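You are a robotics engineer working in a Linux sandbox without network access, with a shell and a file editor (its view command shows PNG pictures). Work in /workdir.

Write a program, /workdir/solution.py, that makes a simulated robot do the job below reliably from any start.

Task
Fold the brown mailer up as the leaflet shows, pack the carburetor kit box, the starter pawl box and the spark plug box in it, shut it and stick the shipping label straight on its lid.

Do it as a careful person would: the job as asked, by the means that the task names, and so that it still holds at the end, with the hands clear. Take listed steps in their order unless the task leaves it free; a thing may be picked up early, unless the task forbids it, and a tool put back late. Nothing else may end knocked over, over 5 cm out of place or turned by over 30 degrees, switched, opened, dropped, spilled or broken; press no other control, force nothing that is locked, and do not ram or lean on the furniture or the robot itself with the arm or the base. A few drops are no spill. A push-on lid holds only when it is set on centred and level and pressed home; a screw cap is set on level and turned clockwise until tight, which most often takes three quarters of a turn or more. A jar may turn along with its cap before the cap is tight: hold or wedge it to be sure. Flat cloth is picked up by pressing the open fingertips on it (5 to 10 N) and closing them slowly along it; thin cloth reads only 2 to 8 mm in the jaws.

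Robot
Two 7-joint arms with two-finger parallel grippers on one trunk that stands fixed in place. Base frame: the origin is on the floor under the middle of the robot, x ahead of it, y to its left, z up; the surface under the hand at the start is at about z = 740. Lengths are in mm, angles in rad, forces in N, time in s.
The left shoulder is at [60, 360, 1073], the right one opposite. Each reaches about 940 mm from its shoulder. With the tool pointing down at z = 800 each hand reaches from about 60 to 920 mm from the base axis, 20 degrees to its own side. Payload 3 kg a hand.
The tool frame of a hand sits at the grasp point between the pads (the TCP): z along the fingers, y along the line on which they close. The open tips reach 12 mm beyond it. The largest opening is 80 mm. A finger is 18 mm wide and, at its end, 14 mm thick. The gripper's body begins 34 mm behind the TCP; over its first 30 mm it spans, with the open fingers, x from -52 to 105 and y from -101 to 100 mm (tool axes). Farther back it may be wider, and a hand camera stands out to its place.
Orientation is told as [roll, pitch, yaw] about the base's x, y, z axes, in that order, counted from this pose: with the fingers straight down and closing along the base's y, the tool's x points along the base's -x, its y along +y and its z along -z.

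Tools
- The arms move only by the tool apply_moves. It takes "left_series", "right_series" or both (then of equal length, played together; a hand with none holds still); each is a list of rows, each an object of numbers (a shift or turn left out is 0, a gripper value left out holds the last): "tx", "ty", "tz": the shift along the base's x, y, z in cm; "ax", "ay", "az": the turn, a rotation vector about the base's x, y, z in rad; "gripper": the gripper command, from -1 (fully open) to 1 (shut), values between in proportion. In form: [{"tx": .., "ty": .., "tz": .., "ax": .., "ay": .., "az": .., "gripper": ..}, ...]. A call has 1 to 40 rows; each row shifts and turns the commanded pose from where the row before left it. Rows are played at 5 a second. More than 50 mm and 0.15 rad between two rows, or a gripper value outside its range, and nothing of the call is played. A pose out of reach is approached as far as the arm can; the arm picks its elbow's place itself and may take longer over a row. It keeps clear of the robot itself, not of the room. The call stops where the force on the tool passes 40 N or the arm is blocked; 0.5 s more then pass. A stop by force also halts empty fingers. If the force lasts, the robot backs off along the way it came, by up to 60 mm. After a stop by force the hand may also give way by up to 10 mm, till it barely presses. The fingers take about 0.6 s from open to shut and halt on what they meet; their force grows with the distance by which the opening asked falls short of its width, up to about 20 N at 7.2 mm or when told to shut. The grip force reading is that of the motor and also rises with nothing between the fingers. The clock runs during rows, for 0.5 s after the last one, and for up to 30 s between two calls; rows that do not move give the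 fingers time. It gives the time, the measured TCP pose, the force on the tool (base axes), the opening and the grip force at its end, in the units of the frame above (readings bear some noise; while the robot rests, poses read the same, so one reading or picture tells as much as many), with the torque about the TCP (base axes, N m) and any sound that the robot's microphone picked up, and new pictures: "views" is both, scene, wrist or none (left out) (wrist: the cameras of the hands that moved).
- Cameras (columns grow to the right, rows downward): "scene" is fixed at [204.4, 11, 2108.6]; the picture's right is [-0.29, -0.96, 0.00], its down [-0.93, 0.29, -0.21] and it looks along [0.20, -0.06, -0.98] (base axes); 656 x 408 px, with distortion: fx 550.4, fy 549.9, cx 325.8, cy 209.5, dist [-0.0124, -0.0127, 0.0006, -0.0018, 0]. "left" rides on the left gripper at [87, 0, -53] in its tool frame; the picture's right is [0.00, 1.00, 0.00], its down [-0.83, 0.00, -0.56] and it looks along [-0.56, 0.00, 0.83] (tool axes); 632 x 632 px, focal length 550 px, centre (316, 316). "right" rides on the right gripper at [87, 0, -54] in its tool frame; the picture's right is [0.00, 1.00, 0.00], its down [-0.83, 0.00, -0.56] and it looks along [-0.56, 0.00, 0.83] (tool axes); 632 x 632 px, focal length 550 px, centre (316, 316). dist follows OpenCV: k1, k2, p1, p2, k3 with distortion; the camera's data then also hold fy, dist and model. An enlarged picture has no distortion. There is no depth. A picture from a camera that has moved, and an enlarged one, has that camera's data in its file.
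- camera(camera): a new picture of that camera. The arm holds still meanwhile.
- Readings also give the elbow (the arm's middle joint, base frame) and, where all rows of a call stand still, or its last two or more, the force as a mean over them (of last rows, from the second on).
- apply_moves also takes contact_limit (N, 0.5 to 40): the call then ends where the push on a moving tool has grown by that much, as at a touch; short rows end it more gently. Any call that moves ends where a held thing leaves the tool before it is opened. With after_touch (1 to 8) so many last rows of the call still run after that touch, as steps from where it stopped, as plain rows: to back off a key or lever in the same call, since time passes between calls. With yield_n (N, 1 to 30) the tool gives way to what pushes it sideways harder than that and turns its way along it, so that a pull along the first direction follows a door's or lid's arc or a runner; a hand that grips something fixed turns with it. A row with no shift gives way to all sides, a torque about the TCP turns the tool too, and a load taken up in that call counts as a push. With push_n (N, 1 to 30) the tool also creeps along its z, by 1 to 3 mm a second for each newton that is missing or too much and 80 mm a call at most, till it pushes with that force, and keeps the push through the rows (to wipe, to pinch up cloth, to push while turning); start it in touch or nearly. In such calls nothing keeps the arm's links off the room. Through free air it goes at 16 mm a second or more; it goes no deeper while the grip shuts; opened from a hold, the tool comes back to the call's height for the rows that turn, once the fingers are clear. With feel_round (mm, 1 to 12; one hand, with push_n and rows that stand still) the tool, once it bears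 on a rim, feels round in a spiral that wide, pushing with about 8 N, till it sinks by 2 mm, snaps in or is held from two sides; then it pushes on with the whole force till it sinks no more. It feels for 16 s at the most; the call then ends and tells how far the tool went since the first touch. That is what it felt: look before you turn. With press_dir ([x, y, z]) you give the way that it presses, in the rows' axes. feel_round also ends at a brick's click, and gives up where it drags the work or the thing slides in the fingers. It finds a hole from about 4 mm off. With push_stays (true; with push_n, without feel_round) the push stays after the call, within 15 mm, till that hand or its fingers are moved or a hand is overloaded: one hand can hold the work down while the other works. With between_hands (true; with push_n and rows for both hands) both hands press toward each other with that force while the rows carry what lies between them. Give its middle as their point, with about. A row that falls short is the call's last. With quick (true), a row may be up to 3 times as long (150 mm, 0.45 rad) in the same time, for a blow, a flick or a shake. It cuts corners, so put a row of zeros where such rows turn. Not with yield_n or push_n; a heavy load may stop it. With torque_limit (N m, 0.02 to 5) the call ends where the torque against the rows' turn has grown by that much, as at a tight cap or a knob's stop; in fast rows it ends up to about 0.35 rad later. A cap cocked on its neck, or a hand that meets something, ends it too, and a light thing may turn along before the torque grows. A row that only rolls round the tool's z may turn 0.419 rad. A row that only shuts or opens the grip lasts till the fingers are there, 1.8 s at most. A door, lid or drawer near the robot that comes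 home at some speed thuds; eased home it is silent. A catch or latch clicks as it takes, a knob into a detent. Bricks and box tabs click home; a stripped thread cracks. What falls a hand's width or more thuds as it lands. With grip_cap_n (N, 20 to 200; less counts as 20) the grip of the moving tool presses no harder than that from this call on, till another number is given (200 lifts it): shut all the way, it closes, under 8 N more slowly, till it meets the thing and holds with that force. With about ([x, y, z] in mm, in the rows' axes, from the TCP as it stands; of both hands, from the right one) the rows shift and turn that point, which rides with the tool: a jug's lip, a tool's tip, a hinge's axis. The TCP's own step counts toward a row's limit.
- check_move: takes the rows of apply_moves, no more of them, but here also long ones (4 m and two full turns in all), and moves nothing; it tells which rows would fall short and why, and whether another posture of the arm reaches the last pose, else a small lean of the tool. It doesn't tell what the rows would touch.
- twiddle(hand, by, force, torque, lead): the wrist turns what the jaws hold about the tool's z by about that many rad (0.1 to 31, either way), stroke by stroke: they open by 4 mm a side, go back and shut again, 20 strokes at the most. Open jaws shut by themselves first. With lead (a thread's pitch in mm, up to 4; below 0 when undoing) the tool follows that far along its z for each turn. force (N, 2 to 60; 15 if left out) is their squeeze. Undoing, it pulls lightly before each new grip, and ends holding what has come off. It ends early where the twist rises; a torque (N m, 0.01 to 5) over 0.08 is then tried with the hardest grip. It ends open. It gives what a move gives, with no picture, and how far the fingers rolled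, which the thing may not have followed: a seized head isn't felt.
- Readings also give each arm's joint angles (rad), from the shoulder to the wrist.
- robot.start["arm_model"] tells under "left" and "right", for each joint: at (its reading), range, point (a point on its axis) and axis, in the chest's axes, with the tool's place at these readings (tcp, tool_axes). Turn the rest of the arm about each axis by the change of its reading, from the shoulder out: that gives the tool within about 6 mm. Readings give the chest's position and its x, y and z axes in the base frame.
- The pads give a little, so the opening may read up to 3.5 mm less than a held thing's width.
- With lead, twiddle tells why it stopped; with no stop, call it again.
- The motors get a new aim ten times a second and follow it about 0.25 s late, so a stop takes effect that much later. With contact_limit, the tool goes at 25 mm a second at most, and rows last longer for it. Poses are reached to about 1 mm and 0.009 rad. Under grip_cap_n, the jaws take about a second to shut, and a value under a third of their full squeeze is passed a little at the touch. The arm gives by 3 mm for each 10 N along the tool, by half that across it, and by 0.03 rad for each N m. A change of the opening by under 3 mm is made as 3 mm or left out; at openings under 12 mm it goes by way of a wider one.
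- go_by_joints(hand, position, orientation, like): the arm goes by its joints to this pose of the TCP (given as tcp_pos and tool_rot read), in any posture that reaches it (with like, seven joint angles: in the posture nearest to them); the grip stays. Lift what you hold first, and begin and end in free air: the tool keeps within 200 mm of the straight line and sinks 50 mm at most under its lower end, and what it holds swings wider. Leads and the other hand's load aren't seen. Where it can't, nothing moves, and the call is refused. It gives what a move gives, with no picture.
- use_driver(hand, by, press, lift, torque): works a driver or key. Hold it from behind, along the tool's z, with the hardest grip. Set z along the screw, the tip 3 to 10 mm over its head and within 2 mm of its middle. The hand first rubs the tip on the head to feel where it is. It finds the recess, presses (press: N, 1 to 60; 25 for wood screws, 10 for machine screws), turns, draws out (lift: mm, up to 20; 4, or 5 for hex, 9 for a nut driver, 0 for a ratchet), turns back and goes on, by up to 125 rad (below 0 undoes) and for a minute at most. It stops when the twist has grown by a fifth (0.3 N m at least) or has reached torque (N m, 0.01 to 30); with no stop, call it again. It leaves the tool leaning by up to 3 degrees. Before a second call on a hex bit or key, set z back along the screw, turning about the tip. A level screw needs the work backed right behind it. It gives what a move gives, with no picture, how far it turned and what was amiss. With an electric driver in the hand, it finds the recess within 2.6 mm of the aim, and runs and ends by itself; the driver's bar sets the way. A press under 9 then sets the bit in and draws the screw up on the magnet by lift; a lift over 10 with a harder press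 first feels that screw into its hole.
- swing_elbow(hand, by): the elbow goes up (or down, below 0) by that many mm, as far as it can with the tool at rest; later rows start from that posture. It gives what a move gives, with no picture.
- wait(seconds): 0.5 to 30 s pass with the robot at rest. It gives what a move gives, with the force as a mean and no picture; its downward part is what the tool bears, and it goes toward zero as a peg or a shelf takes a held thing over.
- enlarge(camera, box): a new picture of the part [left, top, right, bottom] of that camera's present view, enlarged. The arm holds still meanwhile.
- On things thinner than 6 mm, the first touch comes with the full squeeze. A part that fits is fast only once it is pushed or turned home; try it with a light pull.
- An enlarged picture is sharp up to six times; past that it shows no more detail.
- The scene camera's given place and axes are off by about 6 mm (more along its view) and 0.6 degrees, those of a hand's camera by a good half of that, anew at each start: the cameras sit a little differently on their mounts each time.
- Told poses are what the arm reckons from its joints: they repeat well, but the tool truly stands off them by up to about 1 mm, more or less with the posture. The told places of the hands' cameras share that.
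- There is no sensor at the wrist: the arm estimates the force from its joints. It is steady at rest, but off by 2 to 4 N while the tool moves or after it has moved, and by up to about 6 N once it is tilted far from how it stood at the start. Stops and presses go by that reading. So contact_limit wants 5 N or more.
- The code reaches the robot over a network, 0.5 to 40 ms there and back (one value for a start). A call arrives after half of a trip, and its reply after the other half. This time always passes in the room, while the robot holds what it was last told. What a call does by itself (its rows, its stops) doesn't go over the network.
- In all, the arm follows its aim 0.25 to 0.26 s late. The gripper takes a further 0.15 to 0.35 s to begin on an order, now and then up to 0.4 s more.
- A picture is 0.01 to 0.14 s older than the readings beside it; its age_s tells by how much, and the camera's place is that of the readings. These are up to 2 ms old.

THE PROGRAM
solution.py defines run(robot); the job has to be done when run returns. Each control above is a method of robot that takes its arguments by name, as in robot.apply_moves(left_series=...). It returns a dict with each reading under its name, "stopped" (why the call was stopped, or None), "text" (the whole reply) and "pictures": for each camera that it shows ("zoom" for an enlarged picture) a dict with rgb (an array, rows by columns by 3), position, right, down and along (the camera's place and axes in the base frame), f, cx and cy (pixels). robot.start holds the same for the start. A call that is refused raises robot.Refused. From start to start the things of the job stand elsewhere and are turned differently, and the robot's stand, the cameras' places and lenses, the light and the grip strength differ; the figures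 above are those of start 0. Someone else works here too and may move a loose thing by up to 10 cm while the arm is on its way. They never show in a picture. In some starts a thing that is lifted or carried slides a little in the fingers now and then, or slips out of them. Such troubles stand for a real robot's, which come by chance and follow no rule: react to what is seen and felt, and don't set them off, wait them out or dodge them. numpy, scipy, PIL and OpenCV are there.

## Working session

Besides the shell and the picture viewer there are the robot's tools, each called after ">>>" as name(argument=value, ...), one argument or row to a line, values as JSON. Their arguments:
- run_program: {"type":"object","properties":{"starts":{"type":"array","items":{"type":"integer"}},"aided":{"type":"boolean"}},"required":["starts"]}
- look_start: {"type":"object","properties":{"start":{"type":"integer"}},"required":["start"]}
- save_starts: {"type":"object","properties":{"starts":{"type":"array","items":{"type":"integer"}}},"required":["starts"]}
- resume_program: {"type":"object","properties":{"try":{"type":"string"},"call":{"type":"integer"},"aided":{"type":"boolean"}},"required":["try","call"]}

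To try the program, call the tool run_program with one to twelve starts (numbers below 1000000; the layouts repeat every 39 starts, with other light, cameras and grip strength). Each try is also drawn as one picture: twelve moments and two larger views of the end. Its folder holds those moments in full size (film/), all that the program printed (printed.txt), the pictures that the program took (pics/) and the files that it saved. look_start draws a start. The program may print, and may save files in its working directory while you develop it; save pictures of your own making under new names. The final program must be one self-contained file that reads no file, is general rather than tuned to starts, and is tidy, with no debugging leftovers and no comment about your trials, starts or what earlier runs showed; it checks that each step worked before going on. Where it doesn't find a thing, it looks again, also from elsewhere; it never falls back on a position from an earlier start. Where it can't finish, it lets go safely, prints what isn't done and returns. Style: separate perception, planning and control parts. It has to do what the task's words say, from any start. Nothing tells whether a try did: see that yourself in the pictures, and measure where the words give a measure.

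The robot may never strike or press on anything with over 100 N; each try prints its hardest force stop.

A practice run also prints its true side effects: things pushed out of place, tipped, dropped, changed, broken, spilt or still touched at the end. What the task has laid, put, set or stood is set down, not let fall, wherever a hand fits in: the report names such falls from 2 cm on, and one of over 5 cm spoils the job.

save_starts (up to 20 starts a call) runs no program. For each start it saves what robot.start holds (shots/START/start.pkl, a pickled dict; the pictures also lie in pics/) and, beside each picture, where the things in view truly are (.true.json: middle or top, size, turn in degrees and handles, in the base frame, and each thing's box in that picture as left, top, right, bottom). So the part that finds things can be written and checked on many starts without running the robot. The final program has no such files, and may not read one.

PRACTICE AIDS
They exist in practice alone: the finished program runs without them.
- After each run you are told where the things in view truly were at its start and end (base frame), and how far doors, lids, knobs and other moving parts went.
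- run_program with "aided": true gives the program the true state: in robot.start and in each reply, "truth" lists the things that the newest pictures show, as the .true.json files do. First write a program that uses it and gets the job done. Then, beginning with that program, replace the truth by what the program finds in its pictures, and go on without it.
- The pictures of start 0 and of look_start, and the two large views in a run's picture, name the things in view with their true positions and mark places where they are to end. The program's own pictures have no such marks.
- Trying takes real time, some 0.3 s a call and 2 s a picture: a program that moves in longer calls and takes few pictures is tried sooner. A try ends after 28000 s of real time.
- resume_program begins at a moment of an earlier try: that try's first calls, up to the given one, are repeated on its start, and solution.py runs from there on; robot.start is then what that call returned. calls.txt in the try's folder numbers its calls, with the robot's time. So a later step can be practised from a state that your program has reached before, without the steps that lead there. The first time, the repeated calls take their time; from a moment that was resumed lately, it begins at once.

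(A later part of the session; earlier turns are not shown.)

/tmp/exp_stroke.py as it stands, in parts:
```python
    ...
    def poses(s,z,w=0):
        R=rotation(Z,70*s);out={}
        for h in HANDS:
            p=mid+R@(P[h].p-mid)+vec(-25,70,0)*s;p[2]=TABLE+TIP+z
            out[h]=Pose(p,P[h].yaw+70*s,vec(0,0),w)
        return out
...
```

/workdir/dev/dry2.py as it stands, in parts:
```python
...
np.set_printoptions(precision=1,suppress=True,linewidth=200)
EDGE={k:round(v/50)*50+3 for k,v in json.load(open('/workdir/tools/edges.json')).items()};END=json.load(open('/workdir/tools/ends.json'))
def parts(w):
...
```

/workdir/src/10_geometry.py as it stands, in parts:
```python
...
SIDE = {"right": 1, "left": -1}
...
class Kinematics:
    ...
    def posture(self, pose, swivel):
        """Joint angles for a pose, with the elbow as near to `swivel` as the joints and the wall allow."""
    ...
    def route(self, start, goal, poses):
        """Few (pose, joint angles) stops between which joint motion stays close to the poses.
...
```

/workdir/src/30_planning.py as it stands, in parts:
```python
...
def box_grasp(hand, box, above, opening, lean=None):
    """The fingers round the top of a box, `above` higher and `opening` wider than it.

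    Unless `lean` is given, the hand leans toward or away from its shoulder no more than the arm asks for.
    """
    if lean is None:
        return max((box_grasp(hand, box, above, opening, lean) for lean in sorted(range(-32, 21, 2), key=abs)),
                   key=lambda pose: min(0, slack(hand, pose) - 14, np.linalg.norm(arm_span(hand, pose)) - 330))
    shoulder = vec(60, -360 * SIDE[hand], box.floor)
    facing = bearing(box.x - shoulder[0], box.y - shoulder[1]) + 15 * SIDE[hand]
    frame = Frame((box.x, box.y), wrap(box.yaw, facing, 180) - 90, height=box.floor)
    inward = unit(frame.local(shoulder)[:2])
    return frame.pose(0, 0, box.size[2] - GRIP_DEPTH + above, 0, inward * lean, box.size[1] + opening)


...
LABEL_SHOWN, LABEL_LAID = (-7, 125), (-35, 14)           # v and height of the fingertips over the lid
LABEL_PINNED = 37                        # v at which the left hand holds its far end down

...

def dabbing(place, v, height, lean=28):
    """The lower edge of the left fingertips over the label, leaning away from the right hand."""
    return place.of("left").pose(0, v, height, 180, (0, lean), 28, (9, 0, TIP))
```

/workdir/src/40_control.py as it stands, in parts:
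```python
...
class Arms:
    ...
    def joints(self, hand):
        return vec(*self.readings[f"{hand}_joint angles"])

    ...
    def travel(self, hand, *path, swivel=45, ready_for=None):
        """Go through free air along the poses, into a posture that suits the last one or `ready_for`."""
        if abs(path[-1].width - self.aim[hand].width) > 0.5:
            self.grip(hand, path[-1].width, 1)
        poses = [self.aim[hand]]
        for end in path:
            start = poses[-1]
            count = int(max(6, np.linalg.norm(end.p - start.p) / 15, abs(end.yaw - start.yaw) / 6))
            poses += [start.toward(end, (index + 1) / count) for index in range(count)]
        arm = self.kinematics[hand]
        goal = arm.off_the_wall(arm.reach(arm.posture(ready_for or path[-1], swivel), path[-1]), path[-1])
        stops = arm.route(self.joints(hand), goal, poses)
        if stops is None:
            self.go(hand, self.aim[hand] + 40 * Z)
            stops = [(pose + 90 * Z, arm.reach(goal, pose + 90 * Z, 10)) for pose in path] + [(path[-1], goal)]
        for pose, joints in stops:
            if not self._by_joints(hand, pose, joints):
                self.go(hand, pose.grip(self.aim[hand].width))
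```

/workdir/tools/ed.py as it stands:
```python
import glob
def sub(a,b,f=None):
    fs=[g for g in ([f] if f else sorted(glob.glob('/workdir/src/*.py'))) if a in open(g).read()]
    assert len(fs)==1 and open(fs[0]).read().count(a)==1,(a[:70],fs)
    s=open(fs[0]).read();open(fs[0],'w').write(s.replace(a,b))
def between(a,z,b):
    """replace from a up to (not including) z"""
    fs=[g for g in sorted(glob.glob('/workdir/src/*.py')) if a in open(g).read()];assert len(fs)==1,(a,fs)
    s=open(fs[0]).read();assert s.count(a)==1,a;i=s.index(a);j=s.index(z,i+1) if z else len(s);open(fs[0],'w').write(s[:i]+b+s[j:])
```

```bash
cd /workdir; cat > /tmp/p4.py <<'E'
import sys;sys.path.insert(0,'/workdir/tools')
from ed import *
sub('''        stops = arm.route(self.joints(hand), goal, poses)
        if stops is None:
''','''        stops = arm.route(self.joints(hand), goal, poses)
        if stops is None:                # the elbow may first have to come round, with the tool at rest
            swung = arm.posture(poses[0], swivel)
            first, second = arm.route(self.joints(hand), swung, [poses[0]] * 9), arm.route(swung, goal, poses)
            stops = first and second and first + second
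        if stops is None:
''')
sub('+ 15 * SIDE[hand]','+ 35 * SIDE[hand]')
sub('def dabbing(place, v, height, lean=28):','def dabbing(place, v, height, lean=33):')
sub('LABEL_PINNED = 37 ','LABEL_PINNED = 38 ')
E
python3 /tmp/p4.py; sed -i 's/        if stops is None:$/&/' src/40_control.py; OMP_NUM_THREADS=1 python3 dev/dry2.py 28 7 8 -v | cut -c1-200 | tail -14;  time OMP_NUM_THREADS=1 python3 dev/dry2.py all | cut -c1-260 | grep -v "^[^|]*| [lr] \(j2neg\|cramp\) [^;]*$"
```

```text
28 353s 168 calls [353. -30. 353. -30. 413.   0. 413. -40.] 
draw 10 12 start [800. 320.  99.] [-55.   0.] 29 -166
draw 20 1 carbu [737. 305. -99.] [-30.3 -17.5] 16 -28
draw 23 1 start [757. 246.  75.] [-57.5  99.6] 36 -114
draw 25 12 start [ 887.  227. -118.] [-80.   0.] 61 -159
draw 32 11 carbu [755. 308.  87.] [-55.   0.] 33 -81
0.T | l j2neg -41@23,-41@30(x28) ; r j2neg -21@10,-21@36(x12) ; HAND/wall -39@4
1.set_down:157<set_on_table:167 | l f-/box 4@1,7@9(x3) ; l f+/box 6@5
1.pick_box:333<park_box:349 | l body/leaflet 7@20
1.draw_box:320<pick_box:330 | l body/leaflet 9@23
2.fold_front_wall:379 | r cam/hand 15@0,15@1(x39)
2.fold_front_wall:383 | r hand/arm 24@35
3.press:113<hold_base:390 | r j7 0@14,0@28(x13)
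4.fold_back_wall:433 | r j7 5@28,6@14(x3)
9.raise_side:468<roll_side:517 | l f+/box 7@24,9@38
9.raise_side:472<roll_side:517 | l f+/box 10@38
11.pick_box:337<pack:354 | l j2neg -3@12 ; l reach -4@36
12.draw_box:320<pick_box:330 | l f-/leaflet -2@25 ; l blk/leaflet 0@25
12.draw_box:321<pick_box:330 | l blk/leaflet 7@25
12.pick_box:333<pack:354 | l body/leaflet 7@25,8@37
14.stand_by:101<fold_wing:569T | l j2neg -41@9,-41@12 ; ELBOW/wall 6@9,6@12
16.pinch_flap:545<fold_flap:586 | r reach -3@20
16.hold_rim:577<fold_flap:585T | r j4 7@27,7@33(x3)
16.hold_rim:579<fold_flap:585 | r j4 9@27,9@33
17.stand_by:101<shut_lid:626T | l body/left lid wing 8@0
17.shut_lid:625 | r j4 9@27,9@33
18.take_label:644<lay_label:674T | r cramp -55@32,-40@12(x11) ; r j6 4@14
18.take_label:648<lay_label:674 | r cramp -67@32,-51@36(x12) ; r j6 5@34
18.take_label:649<lay_label:674 | r cramp -47@32,-32@36(x9) ; r j6 8@34
18.lay_label:680<stick_label:708 | l blk/hand 11@10,11@26(x4)
18.show_label:663<lay_label:675T | l blk/hand 13@26
real	4m8.473s
user	8m0.029s
sys	0m3.404s
```

```bash
cd /workdir && ls && cat mk.sh && wc -l src/* && cat src/90_dev.py
```

```text
__pycache__
dev
mk.sh
pics
runs
shots
solution.py
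src
start0
tools
v
#!/bin/bash
# mk.sh "TRUTH=2;UNTIL=99;ATTEMPTS=1" [run:step ...]   |   mk.sh final
cd /workdir
if [ "$1" = final ]; then cat src/[1-5]*.py > solution.py; else
cat src/[1-5]*.py src/90_dev.py > solution.py; echo "TRUTH=1;UNTIL=99;$1" >> solution.py; shift
python3 - "$@" >> solution.py <<'P'
import sys,pickle,zlib,base64,glob
S=[]
for a in sys.argv[1:]:
    r,i,*k=a.split(':');st=[s for s in pickle.load(open(f'runs/{r}/states.pkl','rb')) if s['step']==int(i)][int(k[0]) if k else 0];S.append(st);print(r,'call',st['n'],st['clock'],file=sys.stderr)
print(f"STATES=pickle.loads(zlib.decompress(base64.b64decode({base64.b64encode(zlib.compress(pickle.dumps(S)))!r})))")
P
fi
python3 -m py_compile solution.py && echo ok
   402 src/10_geometry.py
   149 src/20_perception.py
   235 src/22_track.py
    98 src/25_things.py
    45 src/28_eyes.py
   576 src/30_planning.py
   177 src/40_control.py
   741 src/50_job.py
    84 src/90_dev.py
  2507 total


# ---- development shim
import pickle, base64, zlib, traceback, sys, time
np.set_printoptions(precision=1, suppress=True, linewidth=220)
def short(n): return n.replace('left ','L').replace('right ','R').replace(' wall','').replace('wall ','').replace('front ear','fe').replace('back ear','be').replace('lid wing','wg').replace(' flap','')
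class Tap:
    def __init__(s, robot, n=0, T=None):
        s.r = robot; s.n = n; s.Refused = robot.Refused; s.start = dict(robot.start); s.T = T or {}; s.trace = []; s.log = open('log.txt', 'w'); s.note('start', robot.start)
    def say(s, *a): print(f'#{s.n} {s.clock:.0f}s', *a, file=s.log, flush=True)
    def note(s, name, r, kw={}):
        s.clock = r.get('clock', getattr(s, '__dict__').get('clock', 0)); f = sys._getframe(2); L = []
        while f:
            if isinstance(f.f_locals.get('self'), Workplace): L.append(f'{f.f_code.co_name}:{f.f_lineno}')
            f = f.f_back
        now = {t['name'].replace('brown mailer ', ''): {**t, 'n': s.n} for t in r.get('truth') or []}; s.T.update(now)
        notes = [l[:120] for l in r.get('text', '').split('\n') if l.startswith('heard') or 'out of reach' in l] + ([f"STOP {r['stopped'][:150]}"] if r.get('stopped') else [])
        s.trace.append(dict(n=s.n, call=name, at=L, truth=now, notes=notes, hands=[h for h in HANDS if h + '_series' in kw or kw.get('hand') == h], **{k: v for k, v in r.items() if k.startswith(('left', 'right', 'clock'))}))
        if notes: s.say(L[:1], *notes)
        return r
    def __getattr__(s, name):
        def f(**kw):
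            s.n += 1
            try: return s.note(name, getattr(s.r, name)(**kw), kw)
            except s.Refused as e: s.say('REFUSED', name, kw.get('hand'), np.array(kw.get('position', 0)), str(e)[:160]); raise
        return f
def true_mailer(T, old=None):
    m = T['brown mailer']; folds = dict(old.folds) if old else dict.fromkeys(CREASES, 0.)
    folds.update({k: T[k]['now'] for k in CREASES if k in T})
    M = Mailer(*m['centre'][:2], m['yaw'], folds); new = [k for k in CREASES if k in T and T[k].get('n') == m.get('n')]
    def res(v):
        pl = Mailer(*v, folds).placements(); r = [v[0] - M.x, v[1] - M.y, v[2] - M.yaw]
        for k in new:
            R, t = pl[k]; a = np.array(T[k]['axis']); d = R[:, :2] @ PANELS[k].pivot + t - T[k]['pivot']; w = R[:, :2] @ PANELS[k].axis
            if PANELS[k].parent == 'base' or max(abs(f) for f in folds.values()) < 2:
                r += list(np.cross(a, w)[2:] * 100)
                mid = np.array(PANELS[k].pivot, float)
                if k.startswith(('left','right')): mid[1] = {'ont ear': -94, 'ack ear': 94, 'id wing': 184}.get(k[-7:], 0)
                r += [np.cross(R[:, :2] @ mid + t - T[k]['pivot'], w)[2]]
        return r
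    return Mailer(*least_squares(res, M[:3]).x, folds)

def describe(m): return f'{m.x:.1f} {m.y:.1f} {m.yaw:.1f} ' + ' '.join(f'{short(k)}={v:.0f}' for k, v in m.folds.items() if abs(v) > 1.5)
class DevEyes(Eyes):
    def _view(s, camera, picture):
        v = super()._view(camera, picture)
        v.raw = (camera, {**picture, 'rgb': cv2.imencode('.jpg', picture['rgb'][..., ::-1], [1, 97, cv2.IMWRITE_JPEG_SAMPLING_FACTOR, cv2.IMWRITE_JPEG_SAMPLING_FACTOR_444])[1]}, v.mount, robot_spheres(s.arms))
        s.shots.append((s.arms.robot.n, v.raw)); return v
real_track = track_mailer; real_print = find_print
def run(robot):
    global track_mailer
    now = robot.start if 'left_tcp_pos' in robot.start else robot.wait(seconds=0.5)
    state = min(STATES, key=lambda st: np.linalg.norm(vec(*st['tcp']) - now['left_tcp_pos']) + np.linalg.norm(vec(*st['tcp2']) - now['right_tcp_pos']) + abs(st['clock'] - now['clock']) / 10 * (st['clock'] > 0)) if now['clock'] > 1 else None
    tap = Tap(robot, *((state['n'] + (now is not robot.start), state['T']) if state else ()))
    if state: tap.start.update({**now, **state['start']})
    job = Job(tap); job.eyes = eyes = DevEyes(job.arms); eyes.shots = []; looks = []; states = []
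    if state:
        job.mailer = Mailer(*state['mailer']); job.edge = state['edge']; job.label = Frame(*state['label'], height=FEEDER_TOP); job.places = state['places'] and WorkPlaces(*state['places'])
        job.boxes = {k: Box(*b) for k, b in state['boxes'].items()}; eyes.errors, eyes.tones = state['errors'], state['tones']
        job.arms.aim = {h: Pose(*p) for h, p in state['aim'].items()}; eyes.take('scene')
    def track(views, expected, worked, *more):
        T = {k: t for k, t in tap.T.items() if t['n'] >= tap.n - len(views) + 1}
        true = true_mailer({'brown mailer': tap.T['brown mailer'], **T}, expected) if T else None
        seen = None if TRUTH == 2 else real_track(views, expected, worked, *more)
        looks.append(dict(n=tap.n, step=step, by=sys._getframe(1).f_code.co_name, views=[v.raw for v in views], expected=tuple(expected), worked=worked, true=true and tuple(true), listed=list(T), errors=dict(eyes.errors), tones=dict(eyes.tones)))
        if sys._getframe(1).f_code.co_name != 'confirm' or TRUTH < 2: tap.say('true' if true else 'seen', describe(true or seen) if true or seen else None, *(['| miss', vec(*seen[:3]) - true[:3], {short(k): round(seen.folds[k] - true.folds[k]) for k in CREASES if k in T and abs(seen.folds[k] - true.folds[k]) > 3}] if seen and true else ['| LOST'] if TRUTH < 2 and not seen else []))
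        return true if TRUTH and true else seen
    track_mailer = track
    global find_print
    def fp(*a, **k):
        r = real_print(*a, **k); t = tap.T.get('shipping label'); tap.say('print', sys._getframe(1).f_code.co_name, np.round(LASTP, 2).tolist(), 'true', t and (vec(*t['centre']) - a[2]) @ a[3], t and round(wrap(t['yaw'] - bearing(*a[3][:2, 0])), 1)); return r
    find_print = fp
    def wrapped(i, name, f):
        def g():
            nonlocal step
            step = i; tap.say(f'--- {i} {name}'); m = job
            if i: states.append(dict(step=i, n=tap.n, clock=tap.clock, tcp=m.arms.readings['left_tcp_pos'], tcp2=m.arms.readings['right_tcp_pos'], T=dict(tap.T), start={k: tap.start[k] for k in ('arm_model', 'chest position')}, mailer=tuple(m.mailer), edge=m.edge, label=(m.label.origin, m.label.yaw), places=m.places and tuple(m.places), boxes={k: tuple(b) for k, b in m.boxes.items()}, errors=eyes.errors, tones=eyes.tones, aim={h: tuple(p) for h, p in m.arms.aim.items()}))
            try: f()
            except Failed as e: tap.say('FAILED', e); raise
        return g
    step = 0; steps = [st._replace(action=wrapped(i, st.name, st.action)) for i, st in enumerate(job.steps())][state['step'] if state else 0:UNTIL]
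    try: print('undone', [st.name for st in carry_out(job, steps)][:1], f'{tap.clock:.0f}s')
    except Exception: print(traceback.format_exc()[-600:])
    pickle.dump(dict(trace=tap.trace, looks=looks, shots=eyes.shots, errors=eyes.errors, tones=eyes.tones, edge=job.edge), open('dump.pkl', 'wb')); pickle.dump(states, open('states.pkl', 'wb'))
```

```bash
cd /workdir && cat src/50_job.py
```

```text
# ======================================================================================
# The job
# ======================================================================================

ENDS = {-1: "front", 1: "back"}
LID_CREASES = ("back wall", "lid", "tuck flap")
ATTEMPTS = 6


class Step(NamedTuple):
    name: str
    action: object
    creases: tuple = ()


class Workplace:
    """What is known of the things on the table, and the motions that several steps share."""

    def __init__(self, robot):
        self.arms = Arms(robot)
        self.eyes = Eyes(self.arms)
        self.mailer = self.edge = self.end = self.label = self.places = None
        self.boxes = {}
        self.views = []                  # the newest pictures of the mailer
        self.load = None                 # the hand that holds a box, and that box's name
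        self.nip = None                  # how the right hand holds the label
        self.laid_with = None            # how it held the label that it has laid
        self.label_print = None

    def frame(self, hand):
        return self.mailer.frame.of(hand)

    def fold(self, crease):
        return self.mailer.folds[crease]

    @property
    def feeder(self):
        return self.label.outline(FEEDER)

    @property
    def free_hands(self):
        return [hand for hand in HANDS if hand not in (self.nip and "right", self.load and self.load[0])]

    # ---- looking

    def look(self, worked=None):
        """Find the mailer anew; `worked` gives the expected angles of creases that have moved."""
        expected = self.mailer.folded(worked or {})
        self.views = self.eyes.around(expected)
        mailer = track_mailer(self.views, expected, worked or {})
        if mailer is None:
            raise Failed("the mailer is not where it was expected")
        self.mailer = mailer

    def look_again(self, creases):
        """Find the mailer after a mishap, from more and more places."""
        self.views = [self.eyes.take("scene"), *self.eyes.around(self.mailer)]
        for hand, target in itertools.product(self.free_hands, (self.mailer[:2], (self.edge + 250, 0))):
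            mailer = track_mailer(self.views, self.mailer, creases)
            if mailer:
                self.mailer = mailer
                return
            self.views += self.view_from(hand, target, 90, 330)
            self.arms.travel(hand, rest_pose(hand))
        raise Failed("the mailer is nowhere to be seen")

    def confirm(self):
        """Make sure, just before touching it, that the mailer has not been moved."""
        seen = track_mailer(self.eyes.around(self.mailer), self.mailer, {})
        if seen and np.any(abs(wrap(vec(*seen[:3]) - self.mailer[:3])) > (6, 6, 3.5)):
            self.mailer = seen
            raise Failed("the mailer has been moved")

    def check(self, crease, least):
        if self.fold(crease) < least:
            raise Failed(f"the {crease} stays at {self.fold(crease):.0f} degrees")

    def view_from(self, hand, target, turn, height=260):
        self.arms.travel(hand, viewing_pose(hand, target, turn, height))
        return [self.eyes.take(hand), self.eyes.take("scene")]

    def search(self, finder, views, hand):
        """What `finder` finds in the views, or else in new ones from all over this hand's side."""
        found = finder(views)
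        for x, y in itertools.product((480, 700), (430, 230)):
            if found is None:
                views = views + self.view_from(hand, (x, -SIDE[hand] * y), 90, 300)
                found = finder(views)
        if found is None:
            raise Failed("it is nowhere to be seen")
        return found

    # ---- getting about, and holding the mailer

    def stand_by(self, *hands):
        for hand in hands:
            pose = standby_pose(hand, self.mailer, self.arms.aim[hand].width)
            if np.linalg.norm(pose.p - self.arms.aim[hand].p) > 15:
                self.arms.travel(hand, pose)

    def go_round(self, hand, pose, ready_for=None):
        """Travel to a pose, round the lid once that may stand up."""
        path = round_the_lid(hand, self.mailer, self.arms.aim[hand], pose)
        self.arms.travel(hand, *path if self.fold("front wall") > 20 else [pose], ready_for=ready_for)

    def press(self, hand, pose, force, confirmed=False):
        """Hold the card down; `pose` has the fingertips at the table's height."""
        self.arms.travel(hand, pose + 125 * Z)
        if not confirmed:
            self.confirm()
        self.arms.go(hand, *[pose + height * Z for height in (90, 60, 40, 29, 22)])
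        self.arms.hold_down(hand, force)

    def pinch(self, hand, across=0):
        """Take the front wall; returns the frame in which the hand holds it."""
        frame = self.frame(hand).moved(-across)
        self.arms.travel(hand, wall_pinch(frame, 40, height=120), swivel=40)
        self.confirm()
        self.arms.go(hand, wall_pinch(frame, 40, height=70), wall_pinch(frame, 36), step=15)
        self.arms.go(hand, *[wall_pinch(frame, width) for width in (18, 18, 8, 8, 8, 0, 0, 0, 0)])
        if not 1.5 < self.arms.width(hand) < 4.5:
            raise Failed("the fingers missed the front wall")
        self.arms.forget_trail()
        return frame

    def unpinch(self, hand, frame):
        self.arms.go(hand, *[wall_pinch(frame, 30)] * 4, wall_pinch(frame, 30, height=130), step=25)
        self.arms.forget_trail()

    def is_at(self, place):
        return np.linalg.norm(vec(*place) - self.mailer[:2]) < 12 and abs(wrap(self.mailer.yaw + 90)) < 4

    def shift(self, hand, frame, place):
        """Slide the pinched mailer along the table; returns the frame in which the hand now holds it."""
        if self.is_at(place):
            return frame
        goal = Mailer(*place, -90, self.mailer.folds)
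        frame = goal.frame.of(hand).moved(*self.frame(hand).local(frame.origin)[:2])
        self.arms.go(hand, wall_pinch(frame, 0), step=8, turn=2, carrying=True)
        self.arms.forget_trail()
        self.mailer = goal
        return frame

    def bring_to(self, place):
        """Slide the mailer, by its front wall, back to a place that it has strayed far from."""
        if np.linalg.norm(vec(*place) - self.mailer[:2]) > 30 or abs(wrap(self.mailer.yaw + 90)) > 8:
            self.stand_by(*HANDS)
            held = self.pinch("right", FAR_PINCH if min(place[1], self.mailer.y) < 90 else 0)
            self.unpinch("right", self.shift("right", held, place))
            self.stand_by("right")
            self.look()

    def set_down(self, hand, box, pose_at):
        """Lower the held box till it touches, and let go; `pose_at` takes a height and an opening."""
        self.arms.go(hand, pose_at(0, box.size[1] - 8), step=5, contact_limit=8, carrying=True)
        above = self.arms.aim[hand].p[2] - pose_at(0, 0).p[2]
        if above > box.size[2] + 12:
            raise Failed("the box is held up on its way down")
        opened = self.arms.aim[hand].grip(box.size[1] + 12)
        self.load = None
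        self.arms.go(hand, *[opened] * 4, pose_at(125, opened.width), step=25)

    def set_on_table(self, hand, name, box):
        self.go_round(hand, box_grasp(hand, box, 60, -8), ready_for=box_grasp(hand, box, 0, -8))
        self.set_down(hand, box, lambda above, width: box_grasp(hand, box, above, width - box.size[1]))
        self.boxes[name] = box

    # ---- mishaps

    def put_back(self):
        """Set a box that is still in the hand down where it was taken."""
        if self.load:
            hand, name = self.load
            if abs(self.arms.width(hand) - self.boxes[name].size[1]) < 5.5:
                self.arms.lift(hand, max(TABLE + 125 - self.arms.aim[hand].p[2], 15))
                self.set_on_table(hand, name, self.boxes[name])
            self.load = None

    def relieve(self, hand):
        self.arms.resume_from_measured(hand)
        if self.arms.force(hand)[2] > 9:
            self.arms.go(hand, self.arms.aim[hand] + 12 * Z)

    def let_go(self, hand):
        self.arms.grip(hand, min(self.arms.width(hand) + 24, 80))
        if self.arms.aim[hand].p[2] < TABLE + 130:
            self.arms.go(hand, self.arms.aim[hand].drawn_back(70), step=15)

    def withdraw(self, hand):
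        if self.arms.width(hand) < 15:
            raise Failed(f"the {hand} hand does not open")
        self.arms.lift(hand, max(TABLE + 190 - self.arms.aim[hand].p[2], 15))
        if self.mailer:
            self.go_round(hand, standby_pose(hand, self.mailer, self.arms.aim[hand].width))
        else:
            self.arms.unfold(hand, rest_pose(hand))

    def back_off(self, blocked):
        """Get the hands clear of the work, as far as each part of that can be done; what they carry stays held."""
        def attempt(action, *arguments):
            try:
                action(*arguments)
            except Failed as failure:
                print(f"Backing off: {failure}")

        attempt(self.arms.retrace if blocked and not self.load else self.put_back)
        outer_first = sorted(self.free_hands, key=lambda hand: self.arms.aim[hand].p[1] * SIDE[hand])
        for hand in outer_first:
            attempt(self.relieve, hand)
            attempt(self.let_go, hand)
        for hand in outer_first:
            attempt(self.withdraw, hand)


class Job(Workplace):
    """The steps of the job. Each checks its result, and can be begun again after `back_off`."""

    def steps(self):
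        do = functools.partial
        return [Step("find the things", self.survey),
                Step("slide the blank to the table's edge", self.place_blank),
                Step("fold the front wall up", self.fold_front_wall, ("front wall",)),
                Step("raise the lid", self.raise_lid, LID_CREASES),
                Step("fold the back wall up", self.fold_back_wall, LID_CREASES),
                *[Step(f"fold the {hand} {ENDS[end]} ear in", do(self.fold_ear, hand, end),
                       (f"{hand} {ENDS[end]} ear",)) for hand in ("right", "left") for end in (1, -1)],
                *[Step(f"roll the {hand} side in", do(self.roll_side, hand),
                       ("back wall", *(f"{hand} {part}" for part in STRIP))) for hand in HANDS],
                *[Step(f"pack the {name}", do(self.pack, name)) for name in BOX_SIZES],
                *[Step(f"fold the {hand} lid wing in", do(self.fold_wing, hand), ("lid", f"{hand} lid wing"))
                  for hand in HANDS],
                Step("fold the tuck flap", self.fold_flap, LID_CREASES[1:]),
                Step("shut the lid", self.shut_lid, (*LID_CREASES[1:], "left lid wing", "right lid wing")),
                Step("stick the label on the lid", self.stick_label)]

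    # ---- finding the things, and sliding the blank

    def survey(self):
        for hand in HANDS:
            self.arms.unfold(hand, rest_pose(hand))
        views = [self.eyes.take(camera) for camera in ("scene", *HANDS)]
        blank = self.search(find_blank, views, "left")
        views += [self.eyes.close_up(blank.corners), *self.view_from("left", (650, 370), 0, 300)]
        for hand in HANDS:
            for turn in (0, 180):
                views += self.view_from(hand, place_of(blank)[:2], turn)
            self.arms.travel(hand, rest_pose(hand))
        blank = self.eyes.calibrate(views, blank)
        if blank is None:
            raise Failed("the pictures of the blank do not agree")
        self.edge, self.end = find_table_edge(views), find_table_end(views)
        self.arms.kinematics["left"].wall = self.end
        self.label = self.search(find_label, views, "right")
        for name in BOX_SIZES:
            self.boxes[name] = self.search(lambda views: find_box(views, name, self.edge), views, "left")
        self.mailer = blank

    def place_blank(self):
        self.places = plan_work_places(self.edge, self.feeder, self.mailer.y)
        for _ in range(12):
            path = plan_slide(place_of(self.mailer), self.places, self.edge, self.end, self.feeder,
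                              self.boxes.values())
            hindering = np.flatnonzero(boxes_in_the_way(path, self.places, self.boxes.values()))
            if len(hindering):
                self.park_box(list(self.boxes)[hindering[0]], path)
            elif np.all(abs(path[-1] - path[0]) < (6, 15, 3)):
                return
            else:
                self.stroke(path)
        raise Failed("the blank does not follow the hands")

    def stroke(self, path):
        """Slide the blank under both hands, along as much of the path as they can follow."""
        count, grasp = plan_stroke(path, self.edge, self.feeder)
        if count < 2:
            raise Failed("the hands find no place on the blank")
        hovering = pressing_poses(path[0], grasp, 150)
        pressing = [pressing_poses(place, grasp, 0.5) for place in path[:count]]
        for hand in sorted(HANDS, key=lambda hand: -np.linalg.norm(hovering[hand].p - self.arms.aim[OTHER[hand]].p)):
            self.arms.travel(hand, hovering[hand])
        self.look()
        if np.linalg.norm(wrap(place_of(self.mailer) - path[0])) > 8:
            return
        self.arms.move({hand: [pressing[0][hand] + height * Z for height in (110, 70, 40, 22, 12, 6, 3, 0, 0)]
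                        for hand in HANDS})
        with contextlib.suppress(Blocked):                # where the card catches, the stroke ends early
            self.arms.move({hand: [poses[hand] for poses in (*pressing[1:], pressing[-1])] for hand in HANDS}, step=7)
        gaps = [sum(np.linalg.norm(poses[hand].p - self.arms.aim[hand].p) for hand in HANDS) for poses in pressing]
        self.arms.move({hand: [self.arms.aim[hand] + height * Z for height in (12, 160)] for hand in HANDS})
        self.arms.forget_trail()
        self.mailer = blank_at(path[np.argmin(gaps)])
        self.look()

    # ---- the small boxes

    def other_boxes(self, name):
        return [box for other, box in self.boxes.items() if other != name]

    def find_box_again(self, name):
        """The box as seen from close above it, and the hand that stands there."""
        for _ in range(4):
            hand = "left" if self.boxes[name].y > self.mailer.y - 100 else "right"
            lookout = box_lookout(hand, self.boxes[name], self.edge)
            far = np.linalg.norm(self.arms.aim[hand].p[:2] - lookout.p[:2]) > 110
            (self.go_round if far else self.arms.travel)(hand, lookout, ready_for=lookout + -110 * Z)
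            views = [self.eyes.take(hand), self.eyes.take("scene")]
            self.boxes = {other: find_box(views, other, self.edge) or box for other, box in self.boxes.items()}
            box = self.boxes[name] = self.search(lambda views: find_box(views, name, self.edge), views, hand)
            if np.linalg.norm(box_lookout(hand, box, self.edge).p - self.arms.aim[hand].p) < 25:
                return box, hand
        raise Failed(f"the {name} does not keep still")

    def draw_box(self, hand, name):
< truncated lines 316-455 >
..._ear(frame, end, wall, 70, 6), step=12)
        self.arms.go(hand, self.arms.aim[hand].drawn_back(65), step=25)
        self.stand_by(hand)
        if end > 0:
            self.arms.lift(other, 130)
        else:
            self.unpinch(other, held)
        self.look({ear: 88, "back wall": min(self.fold("back wall"), 68)})
        self.check(ear, 72)

    def raise_side(self, hand, held):
        """The other hand tips the mailer, so that a finger gets under the side strip."""
        frame, other = self.frame(hand), OTHER[hand]
        self.arms.move({other: [wall_pinch(held, 0, roll) for roll in (4, 8, 12, 12, 12, 12)],
                        hand: [under_strip(frame, *place) for place in
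                               ((250, 110), (250, 100), (250, 90), (250, 80), (242, 65), (224, 65))]},
                       step=10, turn=4, carrying=True)
        self.arms.move({other: [wall_pinch(held, 0, roll) for roll in (8, 4, 0)],
                        hand: [under_strip(frame, u, 65) for u in (223, 220, 216)]}, turn=2, carrying=True)
        self.arms.go(hand, *[on_side(frame, *key) for key in SIDE_RAISING], step=8)

    def square_back_wall(self, hand):
        """Press on a back ear's top edge, which draws the back wall upright; returns the way to let it go."""
        frame, wall = self.frame(hand), self.fold("back wall")
        self.arms.travel(hand, on_ear_top(frame, wall, 70) + frame.way(0, -25), on_ear_top(frame, wall, 35))
        self.arms.go(hand, on_ear_top(frame, wall, 8), step=9)
        self.arms.bear(hand, 14, push_stays=True)
        offset = self.arms.aim[hand].p - on_ear_top(frame, wall).p
        self.arms.bear(hand, 14, *[on_ear_top(frame, angle) + offset for angle in (*np.linspace(wall, 90, 8)[1:], 90)],
                       push_stays=True)
        return [on_ear_top(frame, angle, above) + offset for angle, above in ((85, 3), (80, 8), (80, 90))]

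    def lock_side(self, hand):
        """Squeeze the doubled wall, and press it down with the palm till its tabs snap in."""
        frame = self.frame(hand)
        for height in (33, 29, 37):
            self.arms.go(hand, *[squeezing(frame, height, width) for width in (31, 31, 26, 22, 18, 14, 14, 14, 14)],
                         step=7, turn=5)
            self.arms.go(hand, frame.pose(98, 0, 28.5, width=14), *[round_side(frame, 28.5, 0)] * 5, turn=5)
            if 7 < self.arms.width(hand) < 11.5:
                break
            self.arms.grip(hand, 24)
        else:
            raise Failed("the inner wall does not come down")
        self.arms.go(hand, *[round_side(frame, height, 7) for height in (25, 22, 20, 19, 19, 19, 17.5, 17.5)])
        self.arms.go(hand, *[round_side(frame, 17.5, 12)] * 5)
        self.arms.go(hand, *[self.arms.aim[hand].grip(30)] * 4, frame.pose(96, 0, 130, width=30),
                     frame.pose(170, -10, 150, width=30), step=25)

    def is_locked(self, hand):
        outer, top, inner = (self.fold(f"{hand} {part}") for part in STRIP)
        return outer > 82 and top + inner > 160

    def roll_side(self, hand):
        other, (outer, top, inner) = OTHER[hand], [f"{hand} {part}" for part in STRIP]
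        if self.is_locked(hand):
            return
        first, clicks = not self.is_locked(other), self.arms.clicks
        self.bring_to(self.places.sides)
        self.arms.travel(hand, under_strip(self.frame(hand), 255, 135))
        held = self.pinch(other)
        self.look()
        self.raise_side(hand, held)
        if first:
            self.arms.go(hand, *[on_side(self.frame(hand), *key) for key in SIDE_CREASING], step=10)
            self.unpinch(other, held)
            letting_go = self.square_back_wall(other)
            self.look({"back wall": 91, outer: 39, top: 2, inner: 2})
        self.arms.go(hand, *[on_side(self.frame(hand), *key) for key in (SIDE_RAISING[-1], *SIDE_OVER_EARS)],
                     step=7, turn=5)
        if first:
            self.arms.go(other, *letting_go, step=20)
        self.arms.go(hand, *[on_side(self.frame(hand), *key) for key in SIDE_DOWN], step=5, turn=5)
        self.lock_side(hand)
        if not first:
            self.unpinch(other, held)
        self.stand_by(hand, other)
        self.look({"back wall": 85, outer: 90, top: 90, inner: 90})
        if self.arms.clicks > clicks and self.fold(outer) > 82:
            self.mailer = self.mailer.folded({top: 87, inner: 92})
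        if not self.is_locked(hand):
            raise Failed("the inner wall has not locked")

    # ---- the lid

    def pinch_flap(self, hand, outward):
        frame = self.frame(hand)
        pinch = functools.partial(flap_pinch, frame, outward, Lid.of(self.mailer), self.fold("tuck flap"))
        self.arms.travel(hand, pinch(100, 50) + frame.way(90, -30), pinch(85, 50), swivel=40)
        self.confirm()
        self.arms.go(hand, pinch(30, 50), step=15)
        self.arms.go(hand, *[pinch(30, width) for width in (20, 20, 0, 0, 0, 0, 0)])
        if not 1.5 < self.arms.width(hand) < 4.5:
            raise Failed("the fingers missed the tuck flap")

    def release_flap(self, hand):
        opened = self.arms.aim[hand].grip(40)
        self.arms.go(hand, *[opened] * 4, opened.drawn_back(60), step=20)
        self.arms.go(hand, opened.drawn_back(70) + self.frame(hand).way(130, -20))

    def fold_wing(self, hand):
        self.stand_by(*HANDS)
        self.bring_to(self.places.packing)
        wing, frame, lid = f"{hand} lid wing", self.frame(hand), Lid.of(self.mailer)
        first = self.fold(wing) - 18
        self.pinch_flap(OTHER[hand], 15)
        self.arms.travel(hand, on_wing(frame, lid, first, 90) + frame.way(40, -20), on_wing(frame, lid, first, 60),
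                         swivel=62)
        self.arms.go(hand, on_wing(frame, lid, first), step=15)
        self.arms.go(hand, *[on_wing(frame, lid, angle) for angle in range(0, 151, 15) if angle > first], step=9)
        self.arms.wait(5)
        self.arms.go(hand, *[on_wing(frame, lid, angle) for angle in (130, 110, 90, 75)],
                     on_wing(frame, lid, 75, 70), step=14)
        self.arms.go(hand, self.arms.aim[hand] + frame.way(110, -60))
        self.stand_by(hand)
        self.release_flap(OTHER[hand])
        self.stand_by(OTHER[hand])
        self.look({wing: 88, "lid": self.fold("lid")})
        self.check(wing, 80)

    def hold_rim(self, hand):
        frame = self.frame(hand)
        self.arms.travel(hand, rim_holder(frame, 120) + frame.way(20, -10), swivel=40)
        self.confirm()
        self.arms.go(hand, rim_holder(frame, 80), step=9)
        self.arms.hold_down(hand, 18, 8)

    def fold_flap(self):
        hand, holder = lid_hands(self.mailer)
        frame, lid, first = self.frame(hand), Lid.of(self.mailer), self.fold("tuck flap")
        self.hold_rim(holder)
        self.pinch_flap(hand, -10)
        pinch = functools.partial(flap_pinch, frame, -10, radius=30, width=0)
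        self.arms.go(hand, *[pinch(lid.at(np.interp(flap - first, (0, 50), (lid.slope, 47))), flap)
                             for flap in range(10, 111, 10) if flap > first])
        self.arms.wait(4)
        self.arms.go(hand, *[pinch(lid.at(slope), flap) for slope, flap in ((49, 100), (52, 85), (56, 68))])
        opened = self.arms.aim[hand].grip(36)
        self.arms.go(hand, *[opened] * 4, opened.drawn_back(55), step=20)
        self.look({"lid": 56 - lid.wall, "tuck flap": 65})
        self.check("tuck flap", 45)

    def tuck_in(self, hand):
        """Swing the lid down with its flap held folded, till the flap is behind the front wall."""
        frame, lid = self.frame(hand), Lid(90, Lid.of(self.mailer).slope)
        flap = np.clip(self.fold("tuck flap"), 52, 70)
        self.arms.travel(hand, peg(frame, lid.at(max(lid.slope, 85)), flap, 25, 60), peg(frame, lid, flap, 25, 45),
                         peg(frame, lid, flap, 25, 20), swivel=40)
        slopes = np.linspace(lid.slope, np.clip(135, lid.slope, lid.slope + 18), 4)
        self.arms.go(hand, *[peg(frame, lid.at(slope), angle, loose) for slope, angle, loose in
                             zip(slopes, (flap, 85, 100, 114), (25, 16, 8, 2))], step=8)
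        self.arms.go(hand, *[peg(frame, lid.at(slope), 116) for slope in (100, 110, 120, 130, 140, 150, 155, 160)
                             if slope > slopes[-1]], step=9)
        pegged = self.arms.aim[hand]
        _, v, z = frame.local(pegged.p + pegged.axes @ vec(0, -SIDE[hand] * pegged.width / 2, TIP))
        self.arms.go(hand, on_lid(frame, v - 1, z - 1, 18, pegged.width), on_lid(frame, v - 3, z - 3, 14),
                     on_lid(frame, -28, 80, 10), step=4, turn=5)

    def shut_lid(self):
        hand, holder = lid_hands(self.mailer)
        if self.arms.force(holder)[2] < 9:
            self.hold_rim(holder)
        frame = self.frame(hand)
        if Lid.of(self.mailer).slope < 156:
            self.tuck_in(hand)
        else:
            self.arms.travel(hand, on_lid(frame, -32, 150))
        self.arms.go(hand, on_lid(frame, -32, 72), step=4)
        self.arms.go(hand, on_lid(frame, -32, 65), step=2)
        self.arms.go(hand, on_lid(frame, -32, 140), step=20)
        self.arms.lift(holder, 80)
        self.stand_by(*HANDS)
        self.look({"back wall": 90, "lid": 90, "tuck flap": 90})
        if Lid.of(self.mailer).slope < 170:
            raise Failed("the lid stays open")

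    # ---- the label

    def take_label(self):
        """Nip the label by the end that overhangs the feeder."""
        self.arms.travel("right", viewing_pose("right", self.label.origin[:2], 90, 230))
        view, expected = self.eyes.take("right"), self.label
        frame = self.label = self.search(find_label, [view, self.eyes.take("scene")], "right")
        if np.linalg.norm(frame.origin - expected.origin) > 25:
            raise Failed("the label feeder has been moved")
        self.label_print = print_map(view, frame.origin, frame.axes)
        nip = plan_nip(self.arms.kinematics["right"], frame)
        v, z = -50 + 14 * sin(nip.lean), -14 * cos(nip.lean) - 3
        width = (4 - z) / sin(nip.lean)
        self.arms.travel("right", nip.pose(frame, -45, 110, width), ready_for=nip.pose(frame, -40, -13))
        offset = find_print(self.eyes.take("right"), self.label_print, frame.origin, frame.axes)
        if offset is None or abs(offset).max() > 5:
            raise Failed("the label feeder has been moved")
        self.arms.go("right", nip.pose(frame, v - 22, z + 30, width), nip.pose(frame, v - 22, z, width), step=20)
        self.arms.go("right", nip.pose(frame, v, z, width), step=6)
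        self.arms.go("right", nip.pose(frame, v, z + 9, width), nip.pose(frame, v, z + 14, width / 2),
                     *[nip.pose(frame, v + 2, z + 18)] * 4, step=5)
        self.arms.go("right", *[nip.pose(frame, *place) for place in ((-30, 30), (-15, 70), (-5, 130))], step=12)
        if find_print(self.eyes.take("right"), self.label_print, frame.origin, frame.axes) is not None:
            raise Failed("the label stays on the feeder")
        self.nip = nip

    def show_label(self):
        """Hold the label over the lid, and see how it sits in the fingers."""
        place = label_place(self.mailer)
        self.stand_by("left")
        self.arms.travel("right", self.nip.pose(place, *LABEL_SHOWN), ready_for=self.nip.pose(place, *LABEL_LAID))
        self.look()
        self.arms.travel("left", dabbing(place, 112, 170, 15), ready_for=dabbing(place, LABEL_PINNED, 0))
        middle, axes = self.nip.label_at(place, *LABEL_SHOWN)
        offset = find_print(self.eyes.take("left"), self.label_print, middle, axes, LABEL_SAG)
        self.nip = None if offset is None else self.nip.slid(*offset)
        if self.nip is None:
            raise Failed("the label is not in the fingers")
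        self.confirm()

    def lay_label(self):
        """Lay the far end first. The glue holds on to the lower finger, so the left hand pins the label down."""
        if self.nip is None:
            self.take_label()
        self.show_label()
        place, nipped = label_place(self.mailer), self.nip.pose
        self.arms.go("right", nipped(place, -7, 90), step=15)
        self.nip, self.laid_with = None, self.nip
        self.arms.go("right", *[nipped(place, *spot) for spot in ((-7, 75), (-17, 50), LABEL_LAID)], step=8)
        self.arms.go("left", dabbing(place, 80, 62), *[dabbing(place, LABEL_PINNED, height) for height in (14, 2)],
                     step=20)
        self.arms.hold_down("left", 14, 8)
        self.arms.go("right", *[nipped(place, *spot, 16) for spot in (*[LABEL_LAID] * 4, (-67, 16), (-97, 40))], step=7)
        self.arms.lift("right", 110)
        self.arms.grip("right", 0)       # a label that has come away with the finger is nipped again
        self.stand_by("right")

    def press_label(self):
        """Dab the label down from the end that sticks already."""
        place = label_place(self.mailer)
        if self.arms.aim["left"].p[2] > place.origin[2] + 40:
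            self.arms.travel("left", dabbing(place, LABEL_PINNED, 85))
        for v in (22, 7, -8, -21, -32, -42):
            self.arms.go("left", self.arms.aim["left"] + 12 * Z, dabbing(place, v, 1), step=15)
            self.arms.bear("left", 8)
        self.arms.lift("left", 100)
        self.stand_by("left")

    def label_offset(self):
        """How far the label on the lid is from its place (across, along, turn); None if it is not there."""
        self.look()
        place = label_place(self.mailer)
        offsets = (find_print(view, self.label_print, place.origin, place.axes, reach=40) for view in self.views)
        return next((offset for offset in offsets if offset is not None), None)

    def stick_label(self):
        if self.laid_with is None:
            self.lay_label()
        self.press_label()
        offset = self.label_offset()
        if offset is None:
            self.nip, self.laid_with = self.laid_with, None
            raise Failed("the label is not on the lid")
        if np.any(abs(offset) > (28, 11, 6)):
            raise Failed("the label is askew or off the lid's edge")


def carry_out(job, steps):
    """Do the steps in turn, each with a few attempts; returns those that are not done."""
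    for index, step in enumerate(steps):
        for attempt in range(ATTEMPTS):
            try:
                if attempt and job.mailer:
                    job.put_back()
                    job.look_again(step.creases)
                step.action()
                break
            except Failed as failure:
                print(f"Trying to {step.name}: {failure}")
                if attempt == ATTEMPTS - 1:
                    job.nip = None
                job.back_off(isinstance(failure, Blocked))
        else:
            return steps[index:]
    return []


def run(robot):
    job = Job(robot)
    undone = carry_out(job, job.steps())
    print("Not done: " + "; ".join(step.name for step in undone) if undone else "The job is done.")
```

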